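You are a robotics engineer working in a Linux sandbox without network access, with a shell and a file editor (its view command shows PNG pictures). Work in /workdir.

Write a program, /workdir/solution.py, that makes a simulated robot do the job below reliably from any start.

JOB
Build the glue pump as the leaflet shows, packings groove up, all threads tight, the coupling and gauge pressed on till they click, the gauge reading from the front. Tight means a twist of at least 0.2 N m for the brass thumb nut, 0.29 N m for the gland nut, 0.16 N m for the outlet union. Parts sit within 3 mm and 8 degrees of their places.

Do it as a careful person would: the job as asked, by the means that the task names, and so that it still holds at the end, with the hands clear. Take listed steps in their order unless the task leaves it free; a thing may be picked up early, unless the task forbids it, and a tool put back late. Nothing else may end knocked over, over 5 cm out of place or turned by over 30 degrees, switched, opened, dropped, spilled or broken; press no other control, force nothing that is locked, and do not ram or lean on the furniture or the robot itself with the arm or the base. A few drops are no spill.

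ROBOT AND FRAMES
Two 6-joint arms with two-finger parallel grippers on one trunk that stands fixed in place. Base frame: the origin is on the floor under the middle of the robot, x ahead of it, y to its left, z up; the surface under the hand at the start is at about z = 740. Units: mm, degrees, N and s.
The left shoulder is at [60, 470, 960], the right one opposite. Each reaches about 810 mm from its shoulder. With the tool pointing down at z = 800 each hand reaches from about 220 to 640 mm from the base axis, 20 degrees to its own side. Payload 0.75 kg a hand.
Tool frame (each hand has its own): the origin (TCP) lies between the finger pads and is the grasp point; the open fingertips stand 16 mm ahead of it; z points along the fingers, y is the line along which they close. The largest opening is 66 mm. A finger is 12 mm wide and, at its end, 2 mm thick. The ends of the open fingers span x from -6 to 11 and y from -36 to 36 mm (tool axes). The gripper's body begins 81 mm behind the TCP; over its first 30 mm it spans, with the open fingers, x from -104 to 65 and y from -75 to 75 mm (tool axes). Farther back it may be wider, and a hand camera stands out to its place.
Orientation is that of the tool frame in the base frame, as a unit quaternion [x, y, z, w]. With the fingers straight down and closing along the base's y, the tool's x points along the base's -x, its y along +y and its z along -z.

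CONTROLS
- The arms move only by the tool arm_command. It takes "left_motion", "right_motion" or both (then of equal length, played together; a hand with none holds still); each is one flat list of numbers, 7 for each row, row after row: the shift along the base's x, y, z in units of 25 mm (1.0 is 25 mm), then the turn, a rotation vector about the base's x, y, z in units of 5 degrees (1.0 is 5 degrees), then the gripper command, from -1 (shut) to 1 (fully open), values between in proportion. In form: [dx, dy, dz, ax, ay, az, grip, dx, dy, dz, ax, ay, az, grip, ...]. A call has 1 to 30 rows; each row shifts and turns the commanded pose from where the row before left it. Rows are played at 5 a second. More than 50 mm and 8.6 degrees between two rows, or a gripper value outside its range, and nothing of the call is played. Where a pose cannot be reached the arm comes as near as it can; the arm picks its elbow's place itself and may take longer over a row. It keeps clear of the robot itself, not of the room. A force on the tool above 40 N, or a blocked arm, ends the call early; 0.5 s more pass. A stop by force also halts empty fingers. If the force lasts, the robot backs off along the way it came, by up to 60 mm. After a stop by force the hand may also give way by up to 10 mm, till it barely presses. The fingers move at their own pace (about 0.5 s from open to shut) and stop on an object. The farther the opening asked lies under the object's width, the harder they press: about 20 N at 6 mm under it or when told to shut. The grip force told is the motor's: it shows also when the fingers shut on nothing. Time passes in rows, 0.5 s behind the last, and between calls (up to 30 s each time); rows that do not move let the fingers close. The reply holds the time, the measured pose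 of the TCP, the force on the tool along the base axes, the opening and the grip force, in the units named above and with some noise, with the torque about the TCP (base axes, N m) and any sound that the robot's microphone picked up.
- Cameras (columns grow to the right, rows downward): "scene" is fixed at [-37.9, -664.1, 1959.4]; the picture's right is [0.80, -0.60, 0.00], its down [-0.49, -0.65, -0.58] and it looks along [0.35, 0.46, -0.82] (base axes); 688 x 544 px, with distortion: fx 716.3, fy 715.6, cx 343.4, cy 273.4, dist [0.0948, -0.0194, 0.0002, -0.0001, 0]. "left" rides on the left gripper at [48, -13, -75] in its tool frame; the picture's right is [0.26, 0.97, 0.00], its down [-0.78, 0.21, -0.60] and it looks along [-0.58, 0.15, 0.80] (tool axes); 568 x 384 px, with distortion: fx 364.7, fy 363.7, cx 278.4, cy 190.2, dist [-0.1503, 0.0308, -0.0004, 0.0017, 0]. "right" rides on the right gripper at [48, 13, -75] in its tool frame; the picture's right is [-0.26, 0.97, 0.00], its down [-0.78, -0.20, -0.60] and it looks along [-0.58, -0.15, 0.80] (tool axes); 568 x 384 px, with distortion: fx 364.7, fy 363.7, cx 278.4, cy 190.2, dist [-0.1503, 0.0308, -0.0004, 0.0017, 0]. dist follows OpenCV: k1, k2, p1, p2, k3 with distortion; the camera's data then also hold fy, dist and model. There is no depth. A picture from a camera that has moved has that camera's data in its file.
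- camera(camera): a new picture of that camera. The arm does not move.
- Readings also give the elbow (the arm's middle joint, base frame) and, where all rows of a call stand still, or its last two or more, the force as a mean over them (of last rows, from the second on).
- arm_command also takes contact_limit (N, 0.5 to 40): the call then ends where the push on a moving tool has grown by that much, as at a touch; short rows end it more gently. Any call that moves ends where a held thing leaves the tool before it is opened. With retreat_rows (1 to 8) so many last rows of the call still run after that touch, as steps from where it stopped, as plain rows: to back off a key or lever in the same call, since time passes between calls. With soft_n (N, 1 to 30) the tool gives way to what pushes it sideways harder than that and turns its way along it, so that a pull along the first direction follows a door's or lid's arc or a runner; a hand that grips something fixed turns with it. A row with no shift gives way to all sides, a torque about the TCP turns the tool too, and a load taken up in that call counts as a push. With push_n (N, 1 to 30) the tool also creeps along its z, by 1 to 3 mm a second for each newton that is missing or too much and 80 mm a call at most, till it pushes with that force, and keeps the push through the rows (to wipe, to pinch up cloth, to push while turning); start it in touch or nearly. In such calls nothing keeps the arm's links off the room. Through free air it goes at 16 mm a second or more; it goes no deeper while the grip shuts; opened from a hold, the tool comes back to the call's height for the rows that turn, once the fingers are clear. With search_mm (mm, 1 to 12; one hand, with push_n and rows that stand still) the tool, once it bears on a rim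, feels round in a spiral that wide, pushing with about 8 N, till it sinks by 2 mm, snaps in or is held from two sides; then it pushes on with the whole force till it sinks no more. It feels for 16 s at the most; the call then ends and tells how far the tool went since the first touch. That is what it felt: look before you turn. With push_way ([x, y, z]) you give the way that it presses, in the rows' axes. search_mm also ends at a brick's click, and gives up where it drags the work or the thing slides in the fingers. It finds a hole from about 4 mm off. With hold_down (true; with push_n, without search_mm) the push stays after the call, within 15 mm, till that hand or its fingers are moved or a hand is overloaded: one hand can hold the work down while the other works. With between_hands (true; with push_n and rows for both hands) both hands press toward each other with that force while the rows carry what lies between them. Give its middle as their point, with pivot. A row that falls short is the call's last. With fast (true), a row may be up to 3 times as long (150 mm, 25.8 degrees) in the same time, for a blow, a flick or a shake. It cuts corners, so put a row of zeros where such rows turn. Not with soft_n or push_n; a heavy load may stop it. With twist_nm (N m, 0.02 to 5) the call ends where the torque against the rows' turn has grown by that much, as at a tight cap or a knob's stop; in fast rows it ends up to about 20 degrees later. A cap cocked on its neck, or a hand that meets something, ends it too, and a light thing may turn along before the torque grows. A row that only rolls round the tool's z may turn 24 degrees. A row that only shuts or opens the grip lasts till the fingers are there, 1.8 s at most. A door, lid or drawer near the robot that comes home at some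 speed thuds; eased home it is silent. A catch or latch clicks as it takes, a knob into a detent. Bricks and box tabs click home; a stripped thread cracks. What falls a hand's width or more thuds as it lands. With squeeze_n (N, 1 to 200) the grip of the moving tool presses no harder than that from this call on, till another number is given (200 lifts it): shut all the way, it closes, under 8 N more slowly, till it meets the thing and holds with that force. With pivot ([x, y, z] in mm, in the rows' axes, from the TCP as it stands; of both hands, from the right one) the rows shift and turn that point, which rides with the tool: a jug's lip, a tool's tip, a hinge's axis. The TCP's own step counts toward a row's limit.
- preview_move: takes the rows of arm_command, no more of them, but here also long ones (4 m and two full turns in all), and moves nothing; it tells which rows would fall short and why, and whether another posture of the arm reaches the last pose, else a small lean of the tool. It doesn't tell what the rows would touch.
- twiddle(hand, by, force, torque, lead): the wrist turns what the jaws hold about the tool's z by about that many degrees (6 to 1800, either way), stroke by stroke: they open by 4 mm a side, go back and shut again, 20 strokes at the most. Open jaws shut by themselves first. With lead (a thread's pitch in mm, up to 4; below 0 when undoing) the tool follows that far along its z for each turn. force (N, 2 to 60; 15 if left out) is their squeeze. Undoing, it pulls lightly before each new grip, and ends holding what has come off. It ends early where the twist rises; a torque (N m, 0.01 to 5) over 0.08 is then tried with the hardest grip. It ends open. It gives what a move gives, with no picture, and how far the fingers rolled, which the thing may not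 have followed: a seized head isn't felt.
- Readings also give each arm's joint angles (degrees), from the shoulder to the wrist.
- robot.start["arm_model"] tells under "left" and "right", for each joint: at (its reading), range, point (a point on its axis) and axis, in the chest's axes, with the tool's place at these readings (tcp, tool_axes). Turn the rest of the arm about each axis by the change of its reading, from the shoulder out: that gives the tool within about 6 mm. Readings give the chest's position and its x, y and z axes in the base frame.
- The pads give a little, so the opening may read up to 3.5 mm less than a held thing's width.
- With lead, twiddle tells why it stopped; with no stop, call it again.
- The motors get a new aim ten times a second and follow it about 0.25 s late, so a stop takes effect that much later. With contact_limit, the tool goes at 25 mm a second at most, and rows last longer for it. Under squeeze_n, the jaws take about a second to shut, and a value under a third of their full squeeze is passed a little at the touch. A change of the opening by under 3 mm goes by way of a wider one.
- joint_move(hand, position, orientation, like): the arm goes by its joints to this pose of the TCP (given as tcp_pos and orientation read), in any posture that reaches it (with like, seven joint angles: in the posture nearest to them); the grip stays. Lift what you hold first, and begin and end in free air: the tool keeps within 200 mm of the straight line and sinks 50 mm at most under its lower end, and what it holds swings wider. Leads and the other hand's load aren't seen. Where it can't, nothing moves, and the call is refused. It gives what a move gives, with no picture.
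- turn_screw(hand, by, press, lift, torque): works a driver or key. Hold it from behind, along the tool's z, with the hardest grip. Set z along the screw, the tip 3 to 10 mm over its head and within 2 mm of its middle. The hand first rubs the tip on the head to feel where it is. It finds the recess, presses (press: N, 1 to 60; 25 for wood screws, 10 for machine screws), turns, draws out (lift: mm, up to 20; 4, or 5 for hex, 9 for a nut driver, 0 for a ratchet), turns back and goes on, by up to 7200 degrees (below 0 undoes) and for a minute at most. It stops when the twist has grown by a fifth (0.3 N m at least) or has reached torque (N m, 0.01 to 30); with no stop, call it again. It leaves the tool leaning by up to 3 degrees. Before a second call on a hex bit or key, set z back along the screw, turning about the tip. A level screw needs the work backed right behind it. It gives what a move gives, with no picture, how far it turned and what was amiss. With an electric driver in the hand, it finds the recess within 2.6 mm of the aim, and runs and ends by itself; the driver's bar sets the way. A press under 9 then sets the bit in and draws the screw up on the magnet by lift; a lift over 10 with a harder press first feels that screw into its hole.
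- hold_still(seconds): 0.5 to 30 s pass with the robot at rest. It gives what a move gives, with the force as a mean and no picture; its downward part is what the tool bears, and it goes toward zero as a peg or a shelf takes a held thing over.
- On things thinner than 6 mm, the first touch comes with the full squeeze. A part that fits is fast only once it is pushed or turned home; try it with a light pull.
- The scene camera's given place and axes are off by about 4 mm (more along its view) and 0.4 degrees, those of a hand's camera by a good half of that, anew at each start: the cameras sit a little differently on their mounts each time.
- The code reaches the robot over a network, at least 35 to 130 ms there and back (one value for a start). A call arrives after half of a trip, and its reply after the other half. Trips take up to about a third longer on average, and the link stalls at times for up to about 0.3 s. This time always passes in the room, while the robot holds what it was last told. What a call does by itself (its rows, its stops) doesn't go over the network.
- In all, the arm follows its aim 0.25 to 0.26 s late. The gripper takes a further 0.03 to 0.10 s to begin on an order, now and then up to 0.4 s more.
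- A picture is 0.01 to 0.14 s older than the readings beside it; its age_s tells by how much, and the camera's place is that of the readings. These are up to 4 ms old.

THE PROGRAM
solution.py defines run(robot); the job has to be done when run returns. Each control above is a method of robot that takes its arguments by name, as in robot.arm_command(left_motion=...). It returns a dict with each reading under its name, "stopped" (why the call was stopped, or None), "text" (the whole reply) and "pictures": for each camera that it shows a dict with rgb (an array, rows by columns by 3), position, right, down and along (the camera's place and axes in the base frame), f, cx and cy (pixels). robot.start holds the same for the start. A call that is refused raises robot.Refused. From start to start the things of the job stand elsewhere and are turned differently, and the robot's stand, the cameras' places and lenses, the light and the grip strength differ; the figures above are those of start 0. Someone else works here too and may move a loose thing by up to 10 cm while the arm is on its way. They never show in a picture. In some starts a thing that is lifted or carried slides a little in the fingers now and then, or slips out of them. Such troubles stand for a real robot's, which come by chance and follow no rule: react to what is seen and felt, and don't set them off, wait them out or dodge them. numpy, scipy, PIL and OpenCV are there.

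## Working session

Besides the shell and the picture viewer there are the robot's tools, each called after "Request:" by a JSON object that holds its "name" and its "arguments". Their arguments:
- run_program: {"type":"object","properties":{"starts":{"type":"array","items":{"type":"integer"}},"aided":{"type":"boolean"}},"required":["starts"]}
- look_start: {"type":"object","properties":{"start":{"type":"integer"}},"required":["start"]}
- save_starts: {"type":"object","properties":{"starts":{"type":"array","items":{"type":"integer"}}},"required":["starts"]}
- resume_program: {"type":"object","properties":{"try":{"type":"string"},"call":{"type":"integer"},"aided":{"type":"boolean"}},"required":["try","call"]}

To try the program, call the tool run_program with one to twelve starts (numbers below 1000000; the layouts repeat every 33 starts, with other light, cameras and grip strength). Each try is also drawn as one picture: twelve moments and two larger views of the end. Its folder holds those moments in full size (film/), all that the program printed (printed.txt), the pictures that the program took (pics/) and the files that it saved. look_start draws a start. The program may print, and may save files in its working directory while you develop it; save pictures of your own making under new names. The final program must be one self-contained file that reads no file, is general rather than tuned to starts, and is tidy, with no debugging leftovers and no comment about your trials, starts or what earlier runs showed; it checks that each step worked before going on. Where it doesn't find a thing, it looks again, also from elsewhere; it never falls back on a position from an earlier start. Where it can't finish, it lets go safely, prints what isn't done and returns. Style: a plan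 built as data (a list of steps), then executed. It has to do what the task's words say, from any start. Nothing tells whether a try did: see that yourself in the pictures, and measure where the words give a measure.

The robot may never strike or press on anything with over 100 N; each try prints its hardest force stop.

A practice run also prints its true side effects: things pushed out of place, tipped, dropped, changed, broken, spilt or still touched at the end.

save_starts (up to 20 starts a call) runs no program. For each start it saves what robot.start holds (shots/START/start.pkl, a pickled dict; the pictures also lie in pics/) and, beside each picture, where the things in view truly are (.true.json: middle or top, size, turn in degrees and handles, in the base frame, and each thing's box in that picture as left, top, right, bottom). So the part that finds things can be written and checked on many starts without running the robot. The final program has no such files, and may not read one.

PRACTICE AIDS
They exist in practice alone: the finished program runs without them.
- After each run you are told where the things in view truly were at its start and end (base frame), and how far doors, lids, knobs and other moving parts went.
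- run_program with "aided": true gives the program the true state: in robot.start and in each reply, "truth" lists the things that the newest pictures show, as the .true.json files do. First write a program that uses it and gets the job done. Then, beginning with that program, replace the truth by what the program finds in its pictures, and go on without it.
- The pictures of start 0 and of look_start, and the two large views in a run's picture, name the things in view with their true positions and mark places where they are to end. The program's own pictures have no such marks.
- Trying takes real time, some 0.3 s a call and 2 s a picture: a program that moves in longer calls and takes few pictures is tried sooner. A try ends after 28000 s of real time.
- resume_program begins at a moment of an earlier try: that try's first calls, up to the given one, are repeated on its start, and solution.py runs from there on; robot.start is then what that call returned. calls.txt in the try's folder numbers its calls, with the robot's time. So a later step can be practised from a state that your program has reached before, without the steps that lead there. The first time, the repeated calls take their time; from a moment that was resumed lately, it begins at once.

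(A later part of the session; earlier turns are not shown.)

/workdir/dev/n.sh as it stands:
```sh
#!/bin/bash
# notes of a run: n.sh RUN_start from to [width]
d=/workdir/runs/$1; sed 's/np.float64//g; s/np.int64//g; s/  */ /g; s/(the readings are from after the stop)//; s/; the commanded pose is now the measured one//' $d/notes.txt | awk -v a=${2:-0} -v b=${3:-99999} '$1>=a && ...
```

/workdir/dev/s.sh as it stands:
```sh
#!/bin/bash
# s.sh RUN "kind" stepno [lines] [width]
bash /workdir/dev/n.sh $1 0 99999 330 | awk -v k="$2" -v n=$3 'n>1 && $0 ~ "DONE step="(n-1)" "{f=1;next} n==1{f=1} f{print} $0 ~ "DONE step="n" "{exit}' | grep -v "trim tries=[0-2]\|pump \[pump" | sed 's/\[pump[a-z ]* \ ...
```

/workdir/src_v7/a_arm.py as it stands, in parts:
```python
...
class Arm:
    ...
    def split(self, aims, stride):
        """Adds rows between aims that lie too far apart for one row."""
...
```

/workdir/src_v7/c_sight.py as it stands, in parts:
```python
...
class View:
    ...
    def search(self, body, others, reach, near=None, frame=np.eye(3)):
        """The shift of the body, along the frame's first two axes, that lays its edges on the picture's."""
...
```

View /workdir/tmp/b.jpg

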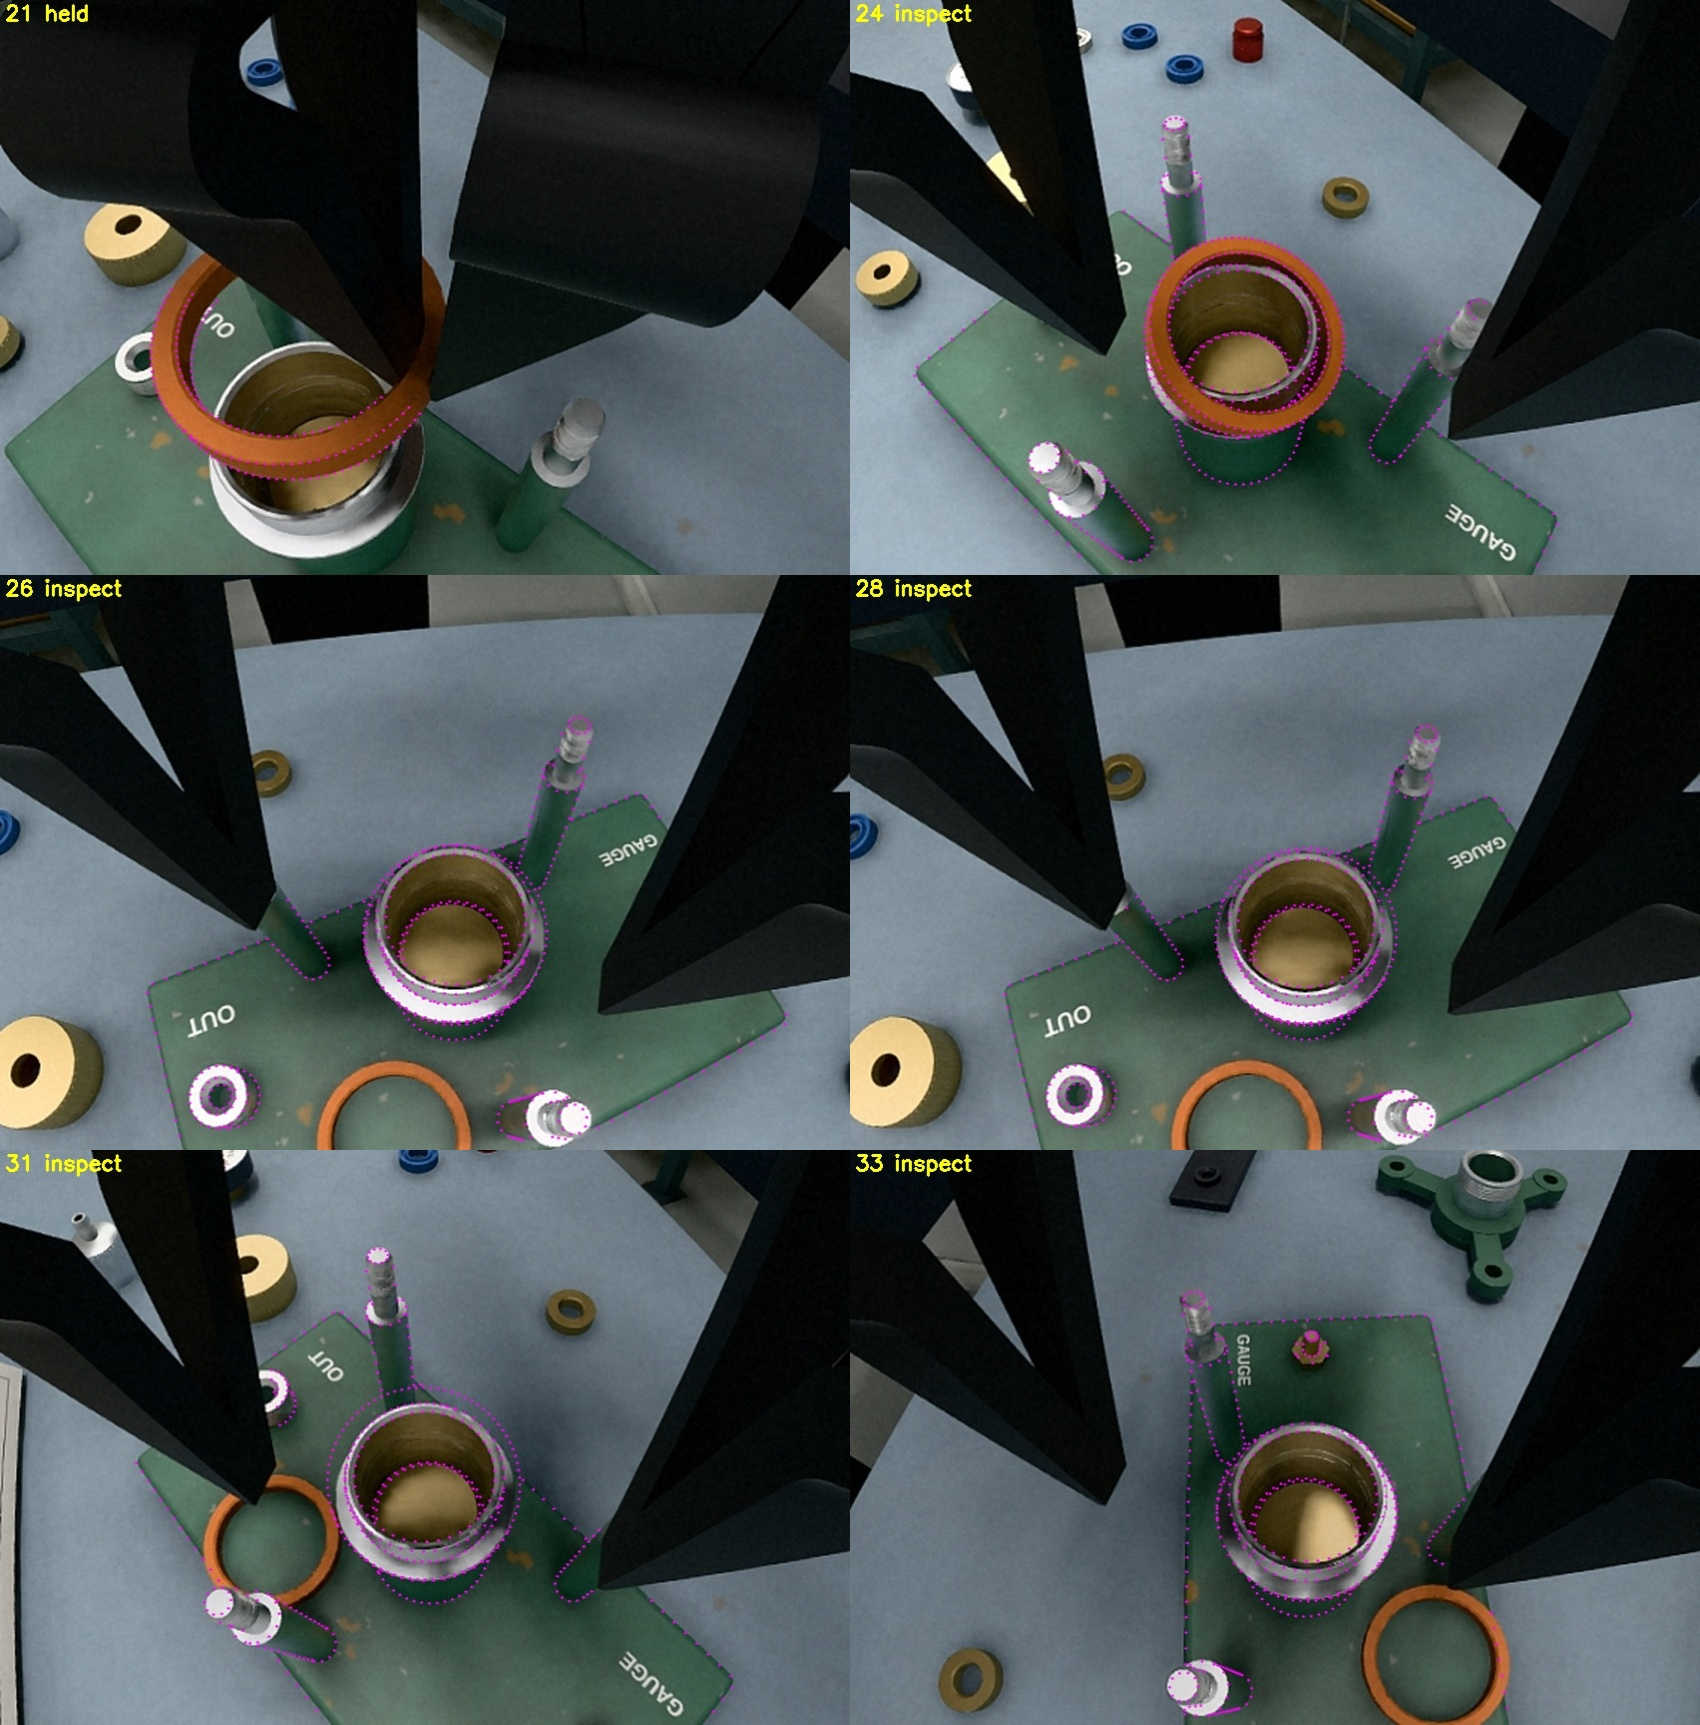

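View /workdir/tmp/a.jpg

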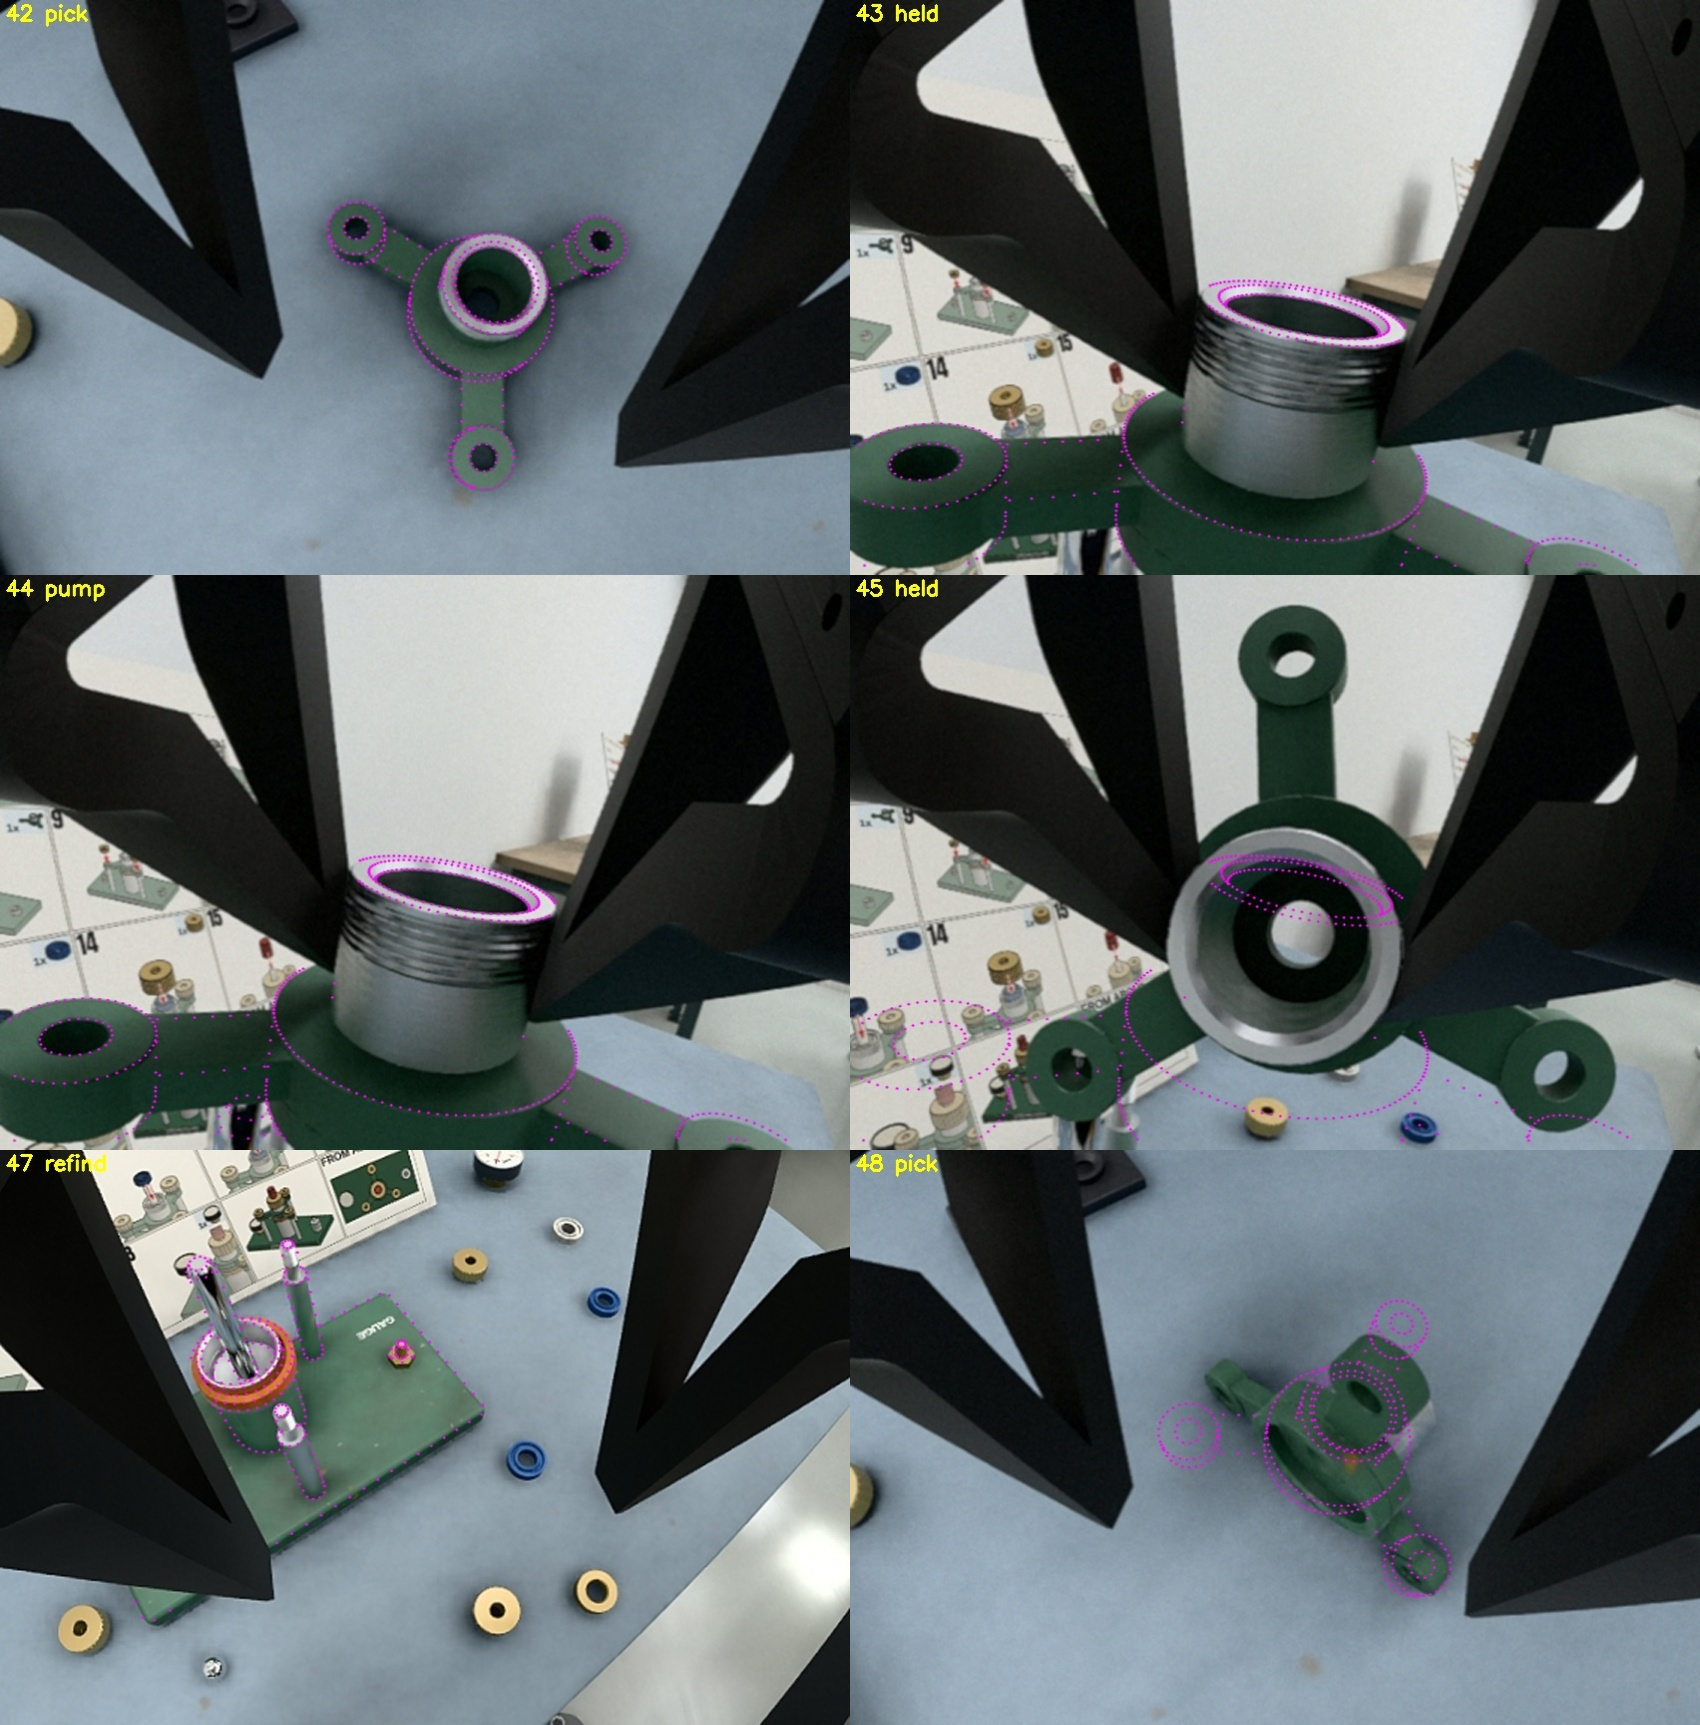

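```bash
cd /workdir; bash dev/s.sh 043_start38 x 1 70 200; grep -h " pump \[pump" runs/04[3]*/notes.txt runs/039*/notes.txt runs/038*/notes.txt | python3 -c "
import sys,re,numpy as np
R=[]
for l in sys.stdin:
    s,v=re.search(r's([0-9.]+) v([0-9.]+)\]',l).groups(); m=[float(x) for x in re.search(r'moved=\[([^\]]*)\]',l).group(1).split()]; k=re.findall(r'\[([a-z ]+) \[',l)[1]
    R.append((float(s),float(v),np.hypot(m[0],m[1]),k,float(re.search(r'whole=([0-9.]+)',l).group(1))))
print(len(R))
for r in R:
    if r[1]<.2 or r[2]>5: print(r[3],r[0],r[4],'v',r[1],'moved %.1f'%r[2])
"
```

```text
45 survey views=20 found=20 wall=635.00
45 plan kind=valve seat arm=left lean=43 cost=308.97 relay=None
48 pick s0.74 v1.00 moved=[ 0.1 -0.1 -0.0] yaw=-0.00 tilt=0.00 truth=seat(534,442,8 t0 y-101) #1
50 descend tries=1 owed=-0.76 miss=[ 1.0 -0.2 0.3]
51 grip opening=28.20 force=32.60 miss=[ 1.0 -0.2 0.3]
54 held s0.69 v0.80 moved=[-2.4 0.6 1.8] tilt=[-0.0 0.2 0.1] #2
57 descend tries=2 owed=3.90 miss=[ 0.1 0.9 -0.6]
62 trim tries=5 miss=[-0.2 -0.0]
62 hover d=[ 0.2 0.1 -0.3] F=[-2.9 1.9 2.6] op=28.20
63 sunk d=[ 0.7 0.8 -4.1] F=[-7.6 9.7 3.7] op=28.20
64 push d=[ 0.3 0.5 -2.4] F=[-0.4 3.1 10.0] op=28.20
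67 TROUBLE why=the left arm was stopped: stopped in row 3 (left hand): the force on the tool passed its limit at 40 N 
68 TROUBLE why=the left arm was stopped: stopped in row 3 (left hand): the force on the tool passed its limit at 40 N 
69 TROUBLE why=the left arm was stopped: stopped in row 6 (left hand): the force on the tool passed its limit at 40 N 
74 refind Ps0.56 moved=[-1.4 -1.7 -1.3] yaw=0.31 #4
76 inspect s0.46 v0.12 Ps0.00 d=[-0.1 0.0 14.6] tilt=0.08 yaw=0.00 =seat(551,12,28 t0 y-168) #6
76 TROUBLE why=it sits too high
79 refind Ps0.55 moved=[-0.9 2.3 1.0] yaw=0.32 #7
79 plan kind=valve seat arm=right lean=43 cost=627.35 relay=None
83 pick s0.37 v1.00 moved=[-4.3 -0.3 0.0] yaw=-87.27 tilt=0.00 truth=seat(551,12,28 t0 y-168) #8
90 trim tries=4 miss=[-0.0 0.6]
91 descend tries=1 owed=42.26 miss=[ 3.2 7.0 50.8]
93 TROUBLE why=the right fingers are shut on nothing
100 refind Ps0.58 moved=[-0.1 -0.1 -0.0] yaw=0.00 #9
100 plan kind=valve seat arm=right lean=57 cost=149.73 relay=[ 490.0 -310.0 740.0]
103 pick s0.71 v0.90 moved=[ 4.3 1.2 -13.3] yaw=-87.27 tilt=0.33 truth=seat(551,12,28 t0 y-168) #10
108 descend tries=2 owed=1.33 miss=[-0.5 1.1 -0.2]
109 TROUBLE why=the fingers did not close on the valve seat
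117 refind Ps0.57 moved=[ 0.2 -0.1 -0.0] yaw=-0.01 #11
117 plan kind=valve seat arm=right lean=57 cost=461.18 relay=[ 490.0 -310.0 740.0]
120 pick s0.70 v0.91 moved=[ 0.0 0.1 -0.0] yaw=-87.27 tilt=0.18 truth=seat(551,12,28 t0 y-168) #12
126 descend tries=2 owed=1.88 miss=[-0.6 -0.2 -1.8]
127 TROUBLE why=the fingers did not close on the valve seat
134 refind Ps0.57 moved=[-0.3 -0.1 0.0] yaw=0.02 #13
134 plan kind=valve seat arm=right lean=57 cost=604.40 relay=[ 490.0 -310.0 740.0]
137 pick s0.69 v0.92 moved=[ 0.0 -0.2 0.1] yaw=-87.27 tilt=0.11 truth=seat(551,12,28 t0 y-168) #14
145 descend tries=3 owed=2.34 miss=[ 0.0 -0.5 -0.6]
146 TROUBLE why=the fingers did not close on the valve seat
153 refind Ps0.56 moved=[ 0.2 -0.1 0.0] yaw=0.01 #15
153 plan kind=valve seat arm=right lean=57 cost=603.53 relay=[ 490.0 -310.0 740.0]
157 pick s0.70 v0.91 moved=[-0.0 -0.1 -0.0] yaw=-87.27 tilt=0.18 truth=seat(551,12,28 t0 y-168) #16
160 TROUBLE why=the right arm was stopped: stopped in row 14 (right hand): the force on the tool passed its limit at 43 N 
160 IMPASSE why=9 attempts at the valve seat failed
163 plan kind=small ball arm=right lean=29 cost=40.42 relay=None
165 pick s0.66 v1.00 moved=[ 3.7 -5.7 -0.0] yaw=-0.04 tilt=0.00 truth=ball(403,-67,7 t0 y-18) #17
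169 trim tries=3 miss=[0.6 0.0]
172 descend tries=3 owed=1.46 miss=[0.2 0.8 0.4]
173 grip opening=12.30 force=33.40 miss=[0.2 0.8 0.4]
182 descend tries=3 owed=2.89 miss=[ 0.8 -0.7 -1.2]
182 laid d=[ 0.8 -0.7 -1.2] F=[-7.1 -7.1 3.7] op=12.30
189 inspect s0.73 v1.00 Ps0.00 d=[ 0.2 0.0 -0.2] tilt=0.98 yaw=0.07 =ball(567,-85,37 t24 y8) #20
189 DONE step=1 clock=450.30
1705
top casting 0.35 0.34 v 0.06 moved 11.4
top casting 0.26 0.25 v 0.1 moved 8.0
top casting 0.53 0.48 v 0.13 moved 0.9
gauge 0.71 0.64 v 0.19 moved 0.6
outlet union 0.57 0.51 v 0.56 moved 6.2
top casting 0.51 0.55 v 0.14 moved 0.6
top casting 0.59 0.62 v 0.16 moved 0.8
top casting 0.45 0.61 v 0.17 moved 0.4
outlet union 0.39 0.29 v 0.45 moved 7.3
gauge 0.68 0.57 v 0.19 moved 0.6
top casting 0.67 0.66 v 0.17 moved 0.6
gauge 0.0 0.0 v 0.0 moved 19756.1
gauge 0.0 0.0 v 0.0 moved 2201.2
thumb nut 0.36 0.48 v 0.15 moved 0.4
thumb nut 0.4 0.47 v 0.18 moved 0.6
top casting 0.32 0.2 v 0.17 moved 0.9
gauge 0.75 0.65 v 0.19 moved 1.2
thumb nut 0.39 0.56 v 0.15 moved 0.8
thumb nut 0.46 0.57 v 0.15 moved 0.7
top casting 0.3 0.33 v 0.07 moved 1.1
top casting 0.55 0.55 v 0.09 moved 1.3
```

```bash
cd /workdir; grep -H "plan kind=top casting" runs/04[3]*/notes.txt runs/039*/notes.txt runs/038*/notes.txt runs/036*/notes.txt | cut -c6-140 | awk '{print $1,$5,$6,$7,$8,$9,$10}' | grep -v "lean=0 \|lean=8 \|lean=15\|lean=-12"; sed -n 95,281p src/c_sight.py
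```

```text
        if near:
            close = norm(points - near[0], axis=1) < near[1]
            points, tangents = points[close], tangents[close]
        if not len(points):
            return points, points[:, :2], points[:, :2], 0.0
        pixels = self.pixels(points)
        along = self.pixels(points + 0.1 * tangents) - pixels
        normals = along[:, ::-1] * [-1, 1] / (norm(along, axis=1)[:, None] + 1e-9)
        keep = self.shows(pixels)
        keep[keep] = self.clear_of(others, points[keep])
        return points[keep], pixels[keep], normals[keep], keep.mean()

    def search(self, body, others, reach, near=None, frame=np.eye(3)):
        """The shift of the body, along the frame's first two axes, that lays its edges on the picture's."""
        points, pixels, normals, _ = self.edges(body, others, 4.0, near)
        if len(pixels) < 8:
            return 0.0, np.zeros(3)
        centre = points.mean(0)
        depth = max((centre - self.eye) @ self.axes[:, 2], 50)
        reach = int(reach * self.focus[0] / depth) + 2
        steps = np.arange(-reach, reach + 1, 1 + reach // 16)
        shifts = np.stack(np.meshgrid(steps, steps), -1).reshape(-1, 2)
        doubled = np.c_[normals[:, 0] ** 2 - normals[:, 1] ** 2, 2 * normals.prod(1)]
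        scores = (sample(self.field, pixels + shifts[:, None]) * doubled).sum(2).mean(1)
        best = np.argmax(scores - 0.03 * (norm(shifts, axis=1) / reach) ** 2)
        rates = self.pixels(centre + frame.T[:2]) - self.pixels(centre)
        return scores[best], frame[:, :2] @ np.linalg.lstsq(rates.T, shifts[best], rcond=None)[0]

    def nearest_edges(self, pixels, normals, width):
        """How far along each normal the picture's edge lies, and how clear it is."""
        offsets = np.arange(-width - 1.5, width + 1.51, 0.5)
        across, along = pixels[:, None] + offsets[:, None] * normals[:, None], normals[:, None, ::-1] * [1, -1]
        profile = sum(sample(self.picture, across + k * along) for k in (-1, 0, 1)) / 3
        slope, offsets = norm(profile[:, 2:] - profile[:, :-2], axis=2), offsets[2:-2]
        before, here, after = slope[:, :-2], slope[:, 1:-1], slope[:, 2:]
        merit = (here >= before) * (here > after) * np.sqrt(here) * np.exp(-(offsets / width) ** 2)
        best = np.arange(len(merit)), merit.argmax(1)
        before, here, after, found = before[best], here[best], after[best], merit[best] > 0
        miss = offsets[best[1]] + found * 0.25 * (before - after) / np.minimum(before - 2 * here + after, -1e-6)
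        return miss, found * here ** 2 / (here ** 2 + 64)

    def fit(self, guess, others=(), reach=0.0, doubt=(5, 5, 0.01, 0.01, 0.01, 3), frame=np.eye(3), near=None):
        """The pose near guess that the picture shows. doubt: mm along and degrees about frame's axes."""
        body = Body(guess.kind, guess.base, guess.axes)
        if reach:
            body.base += self.search(body, others, reach, near, frame)[1]
        prior, moved = np.diag(np.r_[doubt[:3], np.radians(doubt[3:])] ** -2.0), np.zeros(6)
        for width in 3.5, 2.5, 2.0, 1.5, 1.5:
            points, pixels, normals, body.shown = self.edges(body, others, near=near)
            if len(points) < 12:
                body.support = body.evidence = 0.0
                return body
            miss, clear = self.nearest_edges(pixels, normals, width)
            rates = np.stack([((self.pixels(points + 0.01 * way) - pixels) * normals).sum(1) for way in np.eye(3)], 1)
            mark = body.mark()
            rates = 100 * np.c_[rates @ frame, cross(points - mark, rates) @ frame]
            step = np.zeros(6)
            for _ in range(3):
                weights = clear / (1 + ((miss - rates @ step) / (0.4 * width)) ** 2) / 4
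                step = np.linalg.solve((rates.T * weights) @ rates + prior, (rates.T * weights) @ miss - prior @ moved)
            moved += step
            rotation = turn(np.degrees(frame @ step[3:]))
            body.axes, body.base = rotation @ body.axes, mark + frame @ step[:3] + rotation @ (body.base - mark)
            body.support = np.mean(clear * np.exp(-(miss - rates @ step) ** 2))
            body.evidence = (body.support - 0.3) * len(points)
        return body

    def best_fit(self, guesses, others=(), **options):
        return max((self.fit(guess, others, **options) for guess in guesses), key=lambda fit: fit.support)

    def in_fingers(self, guess):
        """The pose of a held part, which may have slid or swung there."""
        def best(starts, reach, doubt):
            return max((self.fit(start, (), reach, doubt, self.hand) for start in starts),
                       key=lambda fit: fit.evidence - 1.5 * abs(wrap(fit.heading() - guess.heading())) * bool(fit.kind.pieces))

        (x, y, z), seen = self.hand.T, best(guess.swivelled(18), 3, (2, 1.5, 1, 1, 3, 3))
        wide = seen
        for _ in range(3 * (seen.support < 0.55)):
            swung = [wide.turned(by, self.at + 12 * z) for by in (-14 * y, -7 * y, 7 * y, 14 * y, -4 * x, 4 * x)]
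            slid = [Body(wide.kind, wide.base + by * z, wide.axes) for by in (-9, -6, -3, 3, 6)]
            wide = best(wide.swivelled(12) + swung + slid, 7, (3, 1.5, 3, 2, 4, 4))
        return wide if wide.support > seen.support + 0.08 else seen

    def table_colour(self):
        """The table is the bluest large surface in a picture."""
        colours = cv2.blur(self.rgb, (5, 5))[::4, ::4][self.free[::4, ::4] > 0]
        colours = colours[colours[:, 1] > 55]
        if len(colours) < 100:
            return np.array([130, 150, 165])
        blueness = tint_of(colours) @ [-1, 1] - abs(tint_of(colours).sum(1) + 0.07) / 2
        return np.median(colours[abs(blueness - np.percentile(blueness, 85)) < 0.05], 0)

    def has_colour(self, body, share=0.55, others=()):
        """Whether a small or brass part shows its colour; the others are known well enough by their edges."""
        kind = body.kind
        if kind.ball or kind.height > 25 and kind.colour != "brass":
            return True
        points = body.base + np.vstack([(r0 + r1) / 2 * CIRCLE + (z0 + z1) / 2 * UP for _, _, r0, z0, r1, z1 in kind.cones]) @ body.axes.T
        pixels = self.pixels(points)
        like = likeness(sample(self.picture, pixels[None]), self.table_colour())[kind.colour][0]
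        shown = self.shows(pixels) & self.clear_of(others, points)
        return like[shown].sum() > share * shown.sum()

    def turned_to_fit(self, body):
        """How well each heading, in steps of one degree, lays the body's edges on the picture's."""
        points, tangents = body.kind.outline(UP * 1e4, 4.0)
        spins = np.array([spin(angle).T for angle in range(360)])
        pixels = self.pixels(body.base + points @ spins)
        x, y = np.moveaxis(self.pixels(body.base + (points + 0.1 * tangents) @ spins) - pixels, -1, 0)
        field = sample(cv2.GaussianBlur(self.field, (0, 0), 1.1), pixels)
        agreement = (field[..., 0] * (y * y - x * x) - field[..., 1] * 2 * x * y) / (x * x + y * y + 1e-9)
        return ((agreement - 0.1) * self.shows(pixels)).mean(1)

    def needle(self, gauge):
        """How red the dial is along each heading, in steps of one degree, on a line through or beside its middle."""
        lines = np.dstack(np.meshgrid(np.arange(2, 17, 0.5), np.arange(-2, 2.1, 0.4), 0))
        pixels = self.pixels(gauge.mark() + np.array([lines @ spin(angle).T for angle in range(360)]))
        red = tint_of(sample(self.picture, pixels))[..., 0]
        return ndimage.gaussian_filter1d(((red - np.median(red)) * self.shows(pixels)).mean(2).max(1), 2, mode="wrap")

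    def plate_near(self, pump):
        """The pump, shifted and turned so that its plate covers the most green and the least table."""
        grid = np.dstack(np.meshgrid(np.arange(-190, 191, 2), np.arange(-130, 131, 2), 0)) + PLATE_MIDDLE
        table, choices, (wide, deep) = self.table_colour(), [], PLATE_HALF // 2
        for angle in range(-32, 33, 2):
            axes = spin(angle) @ pump.axes
            pixels = self.pixels(pump.base + grid @ axes.T)
            like = likeness(sample(self.picture, pixels), table)
            cover = cv2.blur((like["green"] - like["table"]) * self.shows(pixels), (2 * wide + 1, 2 * deep + 1))[deep:-deep, wide:-wide]
            shift = grid[deep:-deep, wide:-wide].reshape(-1, 3)[cover.argmax()] - PLATE_MIDDLE
            choices.append((cover.max(), Body(pump.kind, pump.base + axes @ shift, axes)))
        return max(choices, key=lambda choice: choice[0])[1]

    def candidates(self, kinds):
        """Places on the table where a round top face of these kinds seems to lie."""
        height, size = self.eye[2] - TABLE, 600
        scale, nadir = height / 300, self.eye[:2]
        ahead = self.axes[:2, 2] / max(-self.axes[2, 2], 0.5)
        corner = nadir + ahead * height * 0.8 - size / 2 * scale
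        grid = np.dstack([*np.meshgrid(np.arange(size), np.arange(size), indexing="ij")]) * scale + corner
        pixels = self.pixels(np.dstack([grid, np.full((size, size), TABLE)]))
        flat, free = sample(self.picture, pixels), self.shows(pixels)
        kx, ky = np.meshgrid(fft.fftfreq(size), fft.rfftfreq(size), indexing="ij")
        k, angle = (2 * np.pi * np.hypot(kx, ky) + 1e-6).astype(np.float32), np.arctan2(ky, kx).astype(np.float32)
        field, soft = edge_field(flat) * free[..., None], np.exp(-0.3 * k * k)
        edges = soft * (fft.rfft2(field[..., 1]) * np.sin(2 * angle) - fft.rfft2(field[..., 0]) * np.cos(2 * angle))
        tints = {name: soft * fft.rfft2(like * free) for name, like in likeness(flat, self.table_colour()).items()}
        for kind in kinds:
            z, inner, outer = kind.face
            grow = height / (height - z)
            radii = [r * grow / scale * k for r in (inner, outer) if r]
            rings = fft.irfft2(edges * sum(special.j0(x) - 2 * special.j1(x) / x for x in radii)) / len(radii)
            tint = fft.irfft2(tints[kind.colour] * special.j0((inner + outer) / 2 * grow / scale * k))
            around = fft.irfft2(tints[kind.ground[0]] * special.j0(kind.ground[1] * grow / scale * k))
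            score = rings * (0.15 + 0.85 * tint) * np.clip(around / (0.85 if kind.ball else 0.6) + 0.1, 0, 1)
            peaks = np.argwhere((score == cv2.dilate(score, np.ones((15, 15)))) & (score > 0.2))
            for peak in sorted(peaks, key=lambda at: -score[tuple(at)])[:10 if kind.ball else LOOSE.get(kind, 1) + 3]:
                yield score[tuple(peak)], Body(kind, [*nadir + (grid[tuple(peak)] - nadir) / grow, TABLE])


def tint_of(rgb):
    """Redness and blueness against green, which do not change with the brightness."""
    logs = np.log(np.asarray(rgb, np.float32) + 8)
    return logs[..., [0, 2]] - logs[..., 1:2]


def likeness(rgb, table):
    """How much each pixel looks like each of the materials."""
    red, blue = np.moveaxis(tint_of(rgb) - tint_of(table), -1, 0)
    light = rgb[..., 1] / np.float32(table[1])
    contrast = rgb[..., 1] / (cv2.medianBlur(rgb[..., 1].astype(np.uint8), 31) + 1.0) - 1
    glare = np.clip((rgb.min(-1) - 205) / 30, 0, 1)

    def within(value, low, high, soft=0.06):
        return np.clip(np.minimum(value - low, high - value) / soft + 0.5, 0, 1)

    return {"table": within(red, -0.13, 0.08, 0.04) * within(blue, -0.07, 0.1, 0.04) * within(light, 0.5, 9),
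            "black": within(light, -1, 0.55) * within(blue, -0.15, 0.2),
            "mirror": within(abs(contrast), 0.07, 9, 0.1) * within(blue, -0.32, 0.12) * within(red, -0.2, 0.35),
            "steel": within(red, -0.2, 0.24) * within(blue, -0.2, 0.15),
            "white": np.maximum(within(red - blue, 0.09, 0.42) * within(blue, -0.24, 0.03), glare),
            "brass": np.maximum(within(red, 0.1, 0.55) * within(blue, -1.4, -0.2), 0.7 * glare),
            "orange": within(red, 0.5, 1.3) * within(blue, -1.5, -0.33),
            "red": within(red, 0.6, 3) * within(blue, -0.75, 0.3),
            "blue": within(red, -2, -0.25) * within(blue, 0.15, 1),
            "green": within(red, -0.8, -0.04) * within(blue, -0.6, -0.16)}
```

```bash
cd /workdir; grep -H "plan  kind=top casting" runs/04[3]*/notes.txt runs/039*/notes.txt runs/038*/notes.txt runs/036*/notes.txt | sed 's/runs.//; s/.notes.txt//; s/kind=top casting//' | grep -v "lean=0 \|lean=8 \|lean=15\|lean=-12"; bash dev/s.sh 043_start41 x 19 70 170
```

```text
043_start115:348 plan   arm=left lean=43 cost=164.96 relay=None
043_start115:399 plan   arm=left lean=36 cost=140.72 relay=None
043_start47:305 plan   arm=left lean=36 cost=68.43 relay=[610.0 410.0 740.0]
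043_start47:322 plan   arm=left lean=36 cost=84.00 relay=None
043_start54:257 plan   arm=left lean=22 cost=20.12 relay=None
039_start61:350 plan   arm=left lean=22 cost=34.81 relay=None
039_start64:229 plan   arm=left lean=22 cost=35.68 relay=None
039_start64:246 plan   arm=left lean=29 cost=39.53 relay=None
039_start66:251 plan   arm=left lean=22 cost=32.03 relay=None
039_start66:265 plan   arm=left lean=29 cost=40.82 relay=None
039_start66:271 plan   arm=left lean=22 cost=32.45 relay=None
038_start21:223 plan   arm=left lean=22 cost=20.18 relay=None
038_start49:321 plan   arm=left lean=36 cost=136.46 relay=None
038_start49:368 plan   arm=left lean=43 cost=193.76 relay=None
036_start16:338 plan   arm=left lean=36 cost=135.75 relay=None
036_start31:224 plan   arm=left lean=22 cost=35.75 relay=None
036_start9:219 plan   arm=left lean=29 cost=40.01 relay=None
036_start9:221 plan   arm=left lean=29 cost=42.30 relay=None
036_start9:274 plan   arm=left lean=22 cost=27.09 relay=None
1259 plan kind=gauge arm=right lean=15 cost=6.04 relay=[330.0 10.0 740.0]
1264 pick s0.01 v1.00 moved=[-0.5 -1.3 0.0] yaw=39.00 tilt=0.00 truth= #127
1267 search s0.52 v0.86 [gauge [ 453.6 -111.4 740.0] s0.52 v0.87] ev=[24, 25] #128
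1267 plan kind=gauge arm=right lean=8 cost=5.50 relay=[310.0 -10.0 740.0]
1269 pick s0.73 v1.00 moved=[ 0.2 0.3 -0.0] yaw=-87.00 tilt=0.00 truth= #129
1274 descend tries=2 owed=2.07 miss=[-0.3 0.1 -1.7]
1275 grip opening=42.80 force=27.10 miss=[-0.3 0.1 -1.7]
1278 descend tries=1 owed=-0.80 miss=[-0.9 -0.2 0.4]
1280 plan kind=gauge arm=left lean=8 cost=67.58 relay=None
1284 pick s0.60 v1.00 moved=[-0.7 0.5 0.0] yaw=-190.00 tilt=0.00 truth= #130
1290 descend tries=2 owed=3.47 miss=[-0.2 -1.2 0.6]
1291 grip opening=42.70 force=27.20 miss=[-0.2 -1.2 0.6]
1294 held s0.85 v0.78 moved=[-0.1 0.4 -2.5] tilt=[ 0.3 -0.5 -0.1] #131
1299 descend tries=4 owed=4.42 miss=[-0.5 0.4 -0.5]
1307 trim tries=7 miss=[-1.3 -0.4]
1307 hover d=[-0.4 -0.4 -1.2] F=[ 5.9 -3.8 2.7] op=42.70
1308 sunk d=[-0.5 -0.7 -2.7] F=[0.8 0.7 4.5] op=42.70
1310 wiggled d=[-0.5 0.4 -9.8] F=[11.4 -6.9 2.5] op=42.70
1312 strokes cost=284.47 arm=left lean=0 first=120 last=90
1317 inspect s0.79 v0.74 Ps0.00 d=[-0.2 0.3 0.7] tilt=0.00 yaw=0.45 = #134
1323 trim tries=4 miss=[-0.1 -0.2]
1324 descend tries=1 owed=11.92 miss=[ 3.5 -2.2 13.1]
1326 TROUBLE why=the left fingers are shut on nothing
1331 refind Ps0.51 moved=[ 0.8 0.4 -0.1] yaw=0.15 #135
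1331 strokes cost=335.32 arm=left lean=0 first=120 last=90
1335 inspect s0.69 v0.85 Ps0.00 d=[ 0.2 -0.0 0.9] tilt=0.00 yaw=0.58 = #137
1340 trim tries=3 miss=[-0.1 0.7]
1341 descend tries=1 owed=9.13 miss=[ 2.4 -1.4 10.4]
1343 TROUBLE why=the left fingers are shut on nothing
1349 refind Ps0.49 moved=[ 0.8 -0.1 -0.2] yaw=0.28 #138
1349 strokes cost=371.23 arm=left lean=0 first=320 last=270
1352 inspect s0.73 v1.00 Ps0.00 d=[ 1.0 -0.8 -0.4] tilt=0.00 yaw=1.59 = #140
1357 trim tries=3 miss=[ 0.2 -0.7]
1360 descend tries=3 owed=3.72 miss=[-0.1 -0.7 -2.1]
1364 TROUBLE why=the left arm was stopped: stopped in row 4 (left hand): the force on the tool passed its limit at 40 N 
1366 TROUBLE why=the left arm was stopped: stopped in row 2 (left hand): the force on the tool passed its limit at 40 N 
1369 TROUBLE why=the left arm was stopped: stopped in row 3 (left hand): the force on the tool passed its limit at 40 N 
1370 TROUBLE why=the left arm was stopped: stopped in row 6 (left hand): the force on the tool passed its limit at 40 N 
1371 TROUBLE why=the left arm was stopped: stopped in row 3 (left hand): the force on the tool passed its limit at 40 N 
1372 TROUBLE why=the left arm was stopped: stopped in row 5 (left hand): the force on the tool passed its limit at 40 N 
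1376 refind Ps0.49 moved=[ 0.7 -0.5 -0.4] yaw=0.28 #141
1376 strokes cost=465.01 arm=left lean=0 first=120 last=90
1379 inspect s0.70 v0.81 Ps0.00 d=[ 0.3 0.0 -0.3] tilt=0.00 yaw=1.50 = #143
1383 descend tries=2 owed=0.22 miss=[-2.0 1.8 -2.8]
1390 inspect s0.78 v0.60 Ps0.00 d=[ 0.5 0.2 -0.5] tilt=0.00 yaw=1.60 = #145
1390 DONE step=19 clock=2462.00
```

```bash
cd /workdir; bash dev/s.sh 043_start36 x 13 40 200; bash dev/s.sh 043_start47 x 1 30 170; for r in 45 115; do bash dev/n.sh 043_start$r 0 9999 170 | grep -B7 -A3 "TROUBLE.*40 N" | grep -v "pump \[pump\|trim"; done
```

```text
798 plan kind=white packing arm=right lean=0 cost=0.40 relay=[290.0 -30.0 740.0]
801 pick s0.76 v1.00 moved=[ 0.3 -0.1 -0.0] yaw=-0.00 tilt=0.00 truth=packing(377,-260,4 t0 y-89) #84
805 descend tries=2 owed=1.20 miss=[-0.2 -0.0 -0.5]
806 grip opening=24.80 force=33.00 miss=[-0.2 -0.0 -0.5]
812 descend tries=4 owed=2.05 miss=[-0.4 -1.2 -0.1]
814 plan kind=white packing arm=left lean=15 cost=8.82 relay=None
818 pick s0.78 v1.00 moved=[-0.0 -1.0 0.0] yaw=0.00 tilt=0.00 truth=packing(287,-32,4 t0 y-56) #85
825 descend tries=4 owed=7.59 miss=[ 0.5 -0.9 1.2]
826 grip opening=24.10 force=33.10 miss=[ 0.5 -0.9 1.2]
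830 held s0.58 v0.79 moved=[-3.0 0.6 -0.1] tilt=[-0.0 -1.6 0.1] #86
833 descend tries=2 owed=2.95 miss=[-0.1 0.4 0.3]
841 trim tries=7 miss=[-0.2 0.4]
841 hover d=[ 0.5 -0.2 0.5] F=[ 2.1 -2.3 4.4] op=24.10
842 sunk d=[ 0.3 -0.2 -3.3] F=[-5.6 6.6 1.5] op=24.10
844 wiggled d=[-1.0 0.8 -8.6] F=[-7.1 7.5 -0.7] op=24.10
845 down d=[ 0.7 -1.3 3.7] F=[ 14.3 -15.8 -0.2] op=24.10
850 inspect s0.67 v0.79 Ps0.00 d=[0.2 0.2 9.0] tilt=2.75 yaw=-0.05 =packing(432,54,133 t8 y-33) #89
850 TROUBLE why=it sits too high
854 refind Ps0.64 moved=[-0.1 -0.4 0.7] yaw=0.16 #90
854 plan kind=white packing arm=left lean=15 cost=8.86 relay=None
856 pick s0.59 v0.76 moved=[-0.7 -0.0 -0.0] yaw=-73.49 tilt=0.00 truth=packing(432,54,133 t8 y-33) #91
861 trim tries=4 miss=[ 0.5 -0.6]
864 descend tries=3 owed=1.79 miss=[-1.3 0.9 -0.1]
865 TROUBLE why=the fingers did not close on the white packing
871 refind Ps0.63 moved=[-0.0 -0.1 -0.0] yaw=0.03 #92
871 plan kind=white packing arm=left lean=-12 cost=18.98 relay=None
873 pick s0.60 v0.79 moved=[ 0.7 -0.9 -0.0] yaw=-73.49 tilt=0.00 truth=packing(432,54,133 t8 y-33) #93
877 trim tries=3 miss=[-0.2 -0.6]
879 descend tries=2 owed=2.42 miss=[ 0.7 -0.5 0.4]
880 grip opening=24.40 force=33.10 miss=[ 0.7 -0.5 0.4]
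884 held s0.73 v0.83 moved=[1.0 0.4 1.2] tilt=[0.8 3.6 1.0] #94
889 descend tries=4 owed=3.13 miss=[ 0.3 -0.1 -1.3]
889 hover d=[ 0.6 -0.4 2.7] F=[-0.7 0.8 3.2] op=24.40
890 sunk d=[ 0.5 -0.7 -3.4] F=[ 2.3 -2.9 5.8] op=24.40
892 wiggled d=[ -1.1 -0.2 -12.1] F=[-1.6 1.1 2.1] op=24.40
893 down d=[ 0.8 -1.3 1.1] F=[ 16.5 -18.4 0.1] op=24.40
898 inspect s0.42 v0.77 Ps0.00 d=[-0.3 0.1 12.4] tilt=0.33 yaw=0.00 =packing(432,54,133 t9 y-37) #97
898 DONE step=13 clock=1686.90
45 survey views=20 found=20 wall=645.00
45 plan kind=valve seat arm=left lean=0 cost=0.92 relay=[310.0 30.0 740.0]
48 pick s0.75 v1.00 moved=[0.1 0.6 0.0] yaw=0.00 tilt=0.00 truth=seat(400,349,8 t0 y73) #1
52 descend tries=2 owed=-0.70 miss=[-1.4 0.5 -1.2]
53 grip opening=29.00 force=26.10 miss=[-1.4 0.5 -1.2]
56 descend tries=1 owed=-2.01 miss=[-2.4 2.3 -0.9]
58 plan kind=valve seat arm=right lean=43 cost=270.30 relay=None
63 pick s0.03 v1.00 moved=[-0.9 2.9 -0.0] yaw=0.00 tilt=0.00 truth= #2
66 search s0.61 v1.00 [valve seat [635.7 -58.0 751.3] s0.38 v0.98] [valve seat [295.7 -39.3 740.0] s0.61 v1.00] ev=[28, 4, 28] #3
66 plan kind=valve seat arm=right lean=43 cost=268.85 relay=None
70 pick s0.77 v1.00 moved=[ 0.5 1.6 -0.0] yaw=0.00 tilt=0.02 truth=seat(295,-41,8 t0 y-13) #4
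75 descend tries=2 owed=1.51 miss=[ 0.4 -0.1 -0.2]
76 grip opening=28.50 force=25.80 miss=[ 0.4 -0.1 -0.2]
81 held s0.56 v0.80 moved=[-0.2 -1.0 0.3] tilt=[ 0.0 0.0 -0.2] #5
84 descend tries=2 owed=-2.55 miss=[-0.5 -1.2 -3.0]
88 trim tries=4 miss=[-0.1 -0.2]
88 hover d=[ 0.0 0.1 -0.4] F=[0.5 2.0 2.5] op=28.50
89 sunk d=[ 0.5 -0.1 -2.2] F=[-3.6 -6.3 5.1] op=28.50
91 wiggled d=[ 0.4 -0.1 -6.8] F=[2.4 3.7 5.9] op=28.50
92 push d=[ 0.4 -0.2 -3.3] F=[6.1 8.2 9.9] op=28.20
96 TROUBLE why=the right arm was stopped: stopped in row 2 (right hand): the force on the tool passed its limit at 40 N 
102 refind Ps0.63 moved=[-2.2 -0.5 -1.1] yaw=0.26 #7
104 inspect s0.00 v0.00 Ps0.00 d=[0.0 0.0 0.0] tilt=0.00 yaw=0.00 =seat(539,0,28 t0 y-133) #9
107 refind Ps0.62 moved=[-1.7 0.8 1.2] yaw=-0.44 #10
109 inspect s0.70 v0.71 Ps0.00 d=[-0.0 0.2 0.2] tilt=0.20 yaw=0.00 =seat(539,0,28 t0 y-133) #12
109 DONE step=1 clock=246.40
1084 stroke turned=269.65 stopped=False op=29.10 d=[-0.0 2.1 -1.5] c=[-0.5 0.6 -1.5] tw=0.06
1088 stroke turned=329.77 stopped=False op=29.10 d=[ 0.0 -1.3 -0.8] c=[-0.6 0.5 -1.8] tw=0.05
1093 stroke turned=389.96 stopped=False op=29.10 d=[ 0.0 -1.3 2.7] c=[-0.8 0.3 -2.0] tw=0.06
1097 stroke turned=449.97 stopped=False op=29.10 d=[-0.0 0.0 -1.5] c=[-0.4 0.5 -2.3] tw=0.04
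1101 stroke turned=509.68 stopped=False op=29.10 d=[-0.0 1.1 -2.2] c=[-0.5 0.5 -2.5] tw=0.12
1105 stroke turned=569.49 stopped=False op=29.10 d=[ 0.0 -0.8 1.8] c=[-0.3 0.5 -2.8] tw=0.10
1109 stroke turned=629.42 stopped=False op=29.10 d=[ 0.0 -0.1 -0.3] c=[-0.4 0.5 -3.0] tw=0.08
1113 TROUBLE why=the left arm was stopped: stopped in row 3 (left hand): the force on the tool passed its limit at 40 N 
1118 refind [pump foot [407.1 135.0 740.0] s0.62 v0.90] moved=[-0.2 -0.0 0.7] yaw=-0.17 #148
1118 strokes cost=106.21 arm=right lean=29 first=95 last=45
641 stroke turned=1070.02 stopped=False op=29.30 d=[ 0.1 -0.7 -0.3] c=[-0.6 1.3 -6.4] tw=0.28
645 stroke turned=1072.90 stopped=True op=29.30 d=[ 0.7 -0.0 0.6] c=[-0.6 1.4 -6.4] tw=-0.26
651 inspect [outlet union [492.9 54.6 760.6] s0.75 v1.00] [pump foot [499.3 -42.7 737.9] s0.00 v0.00] d=[-0.1 -0.2 2.1] tilt=0.84 yaw=-0.00 all=0.75@-0 0.75@0 0.75@0 0.67
654 descend tries=2 owed=-3.61 miss=[-0.3 1.2 -1.7]
663 prove rolled=29.71 op=28.50 fr=0.12 tw=[-0.0, -0.09, -0.09, 0.0, 0.13, 0.15, 0.12, 0.13]
670 TROUBLE why=the left arm was stopped: stopped in row 2 (left hand): the force on the tool passed its limit at 40 N 
677 refind [pump foot [498.9 -41.7 740.0] s0.57 v0.65] moved=[-0.5 1.0 2.1] yaw=0.33 #112
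677 strokes cost=90.58 arm=left lean=22 first=370 last=260
```

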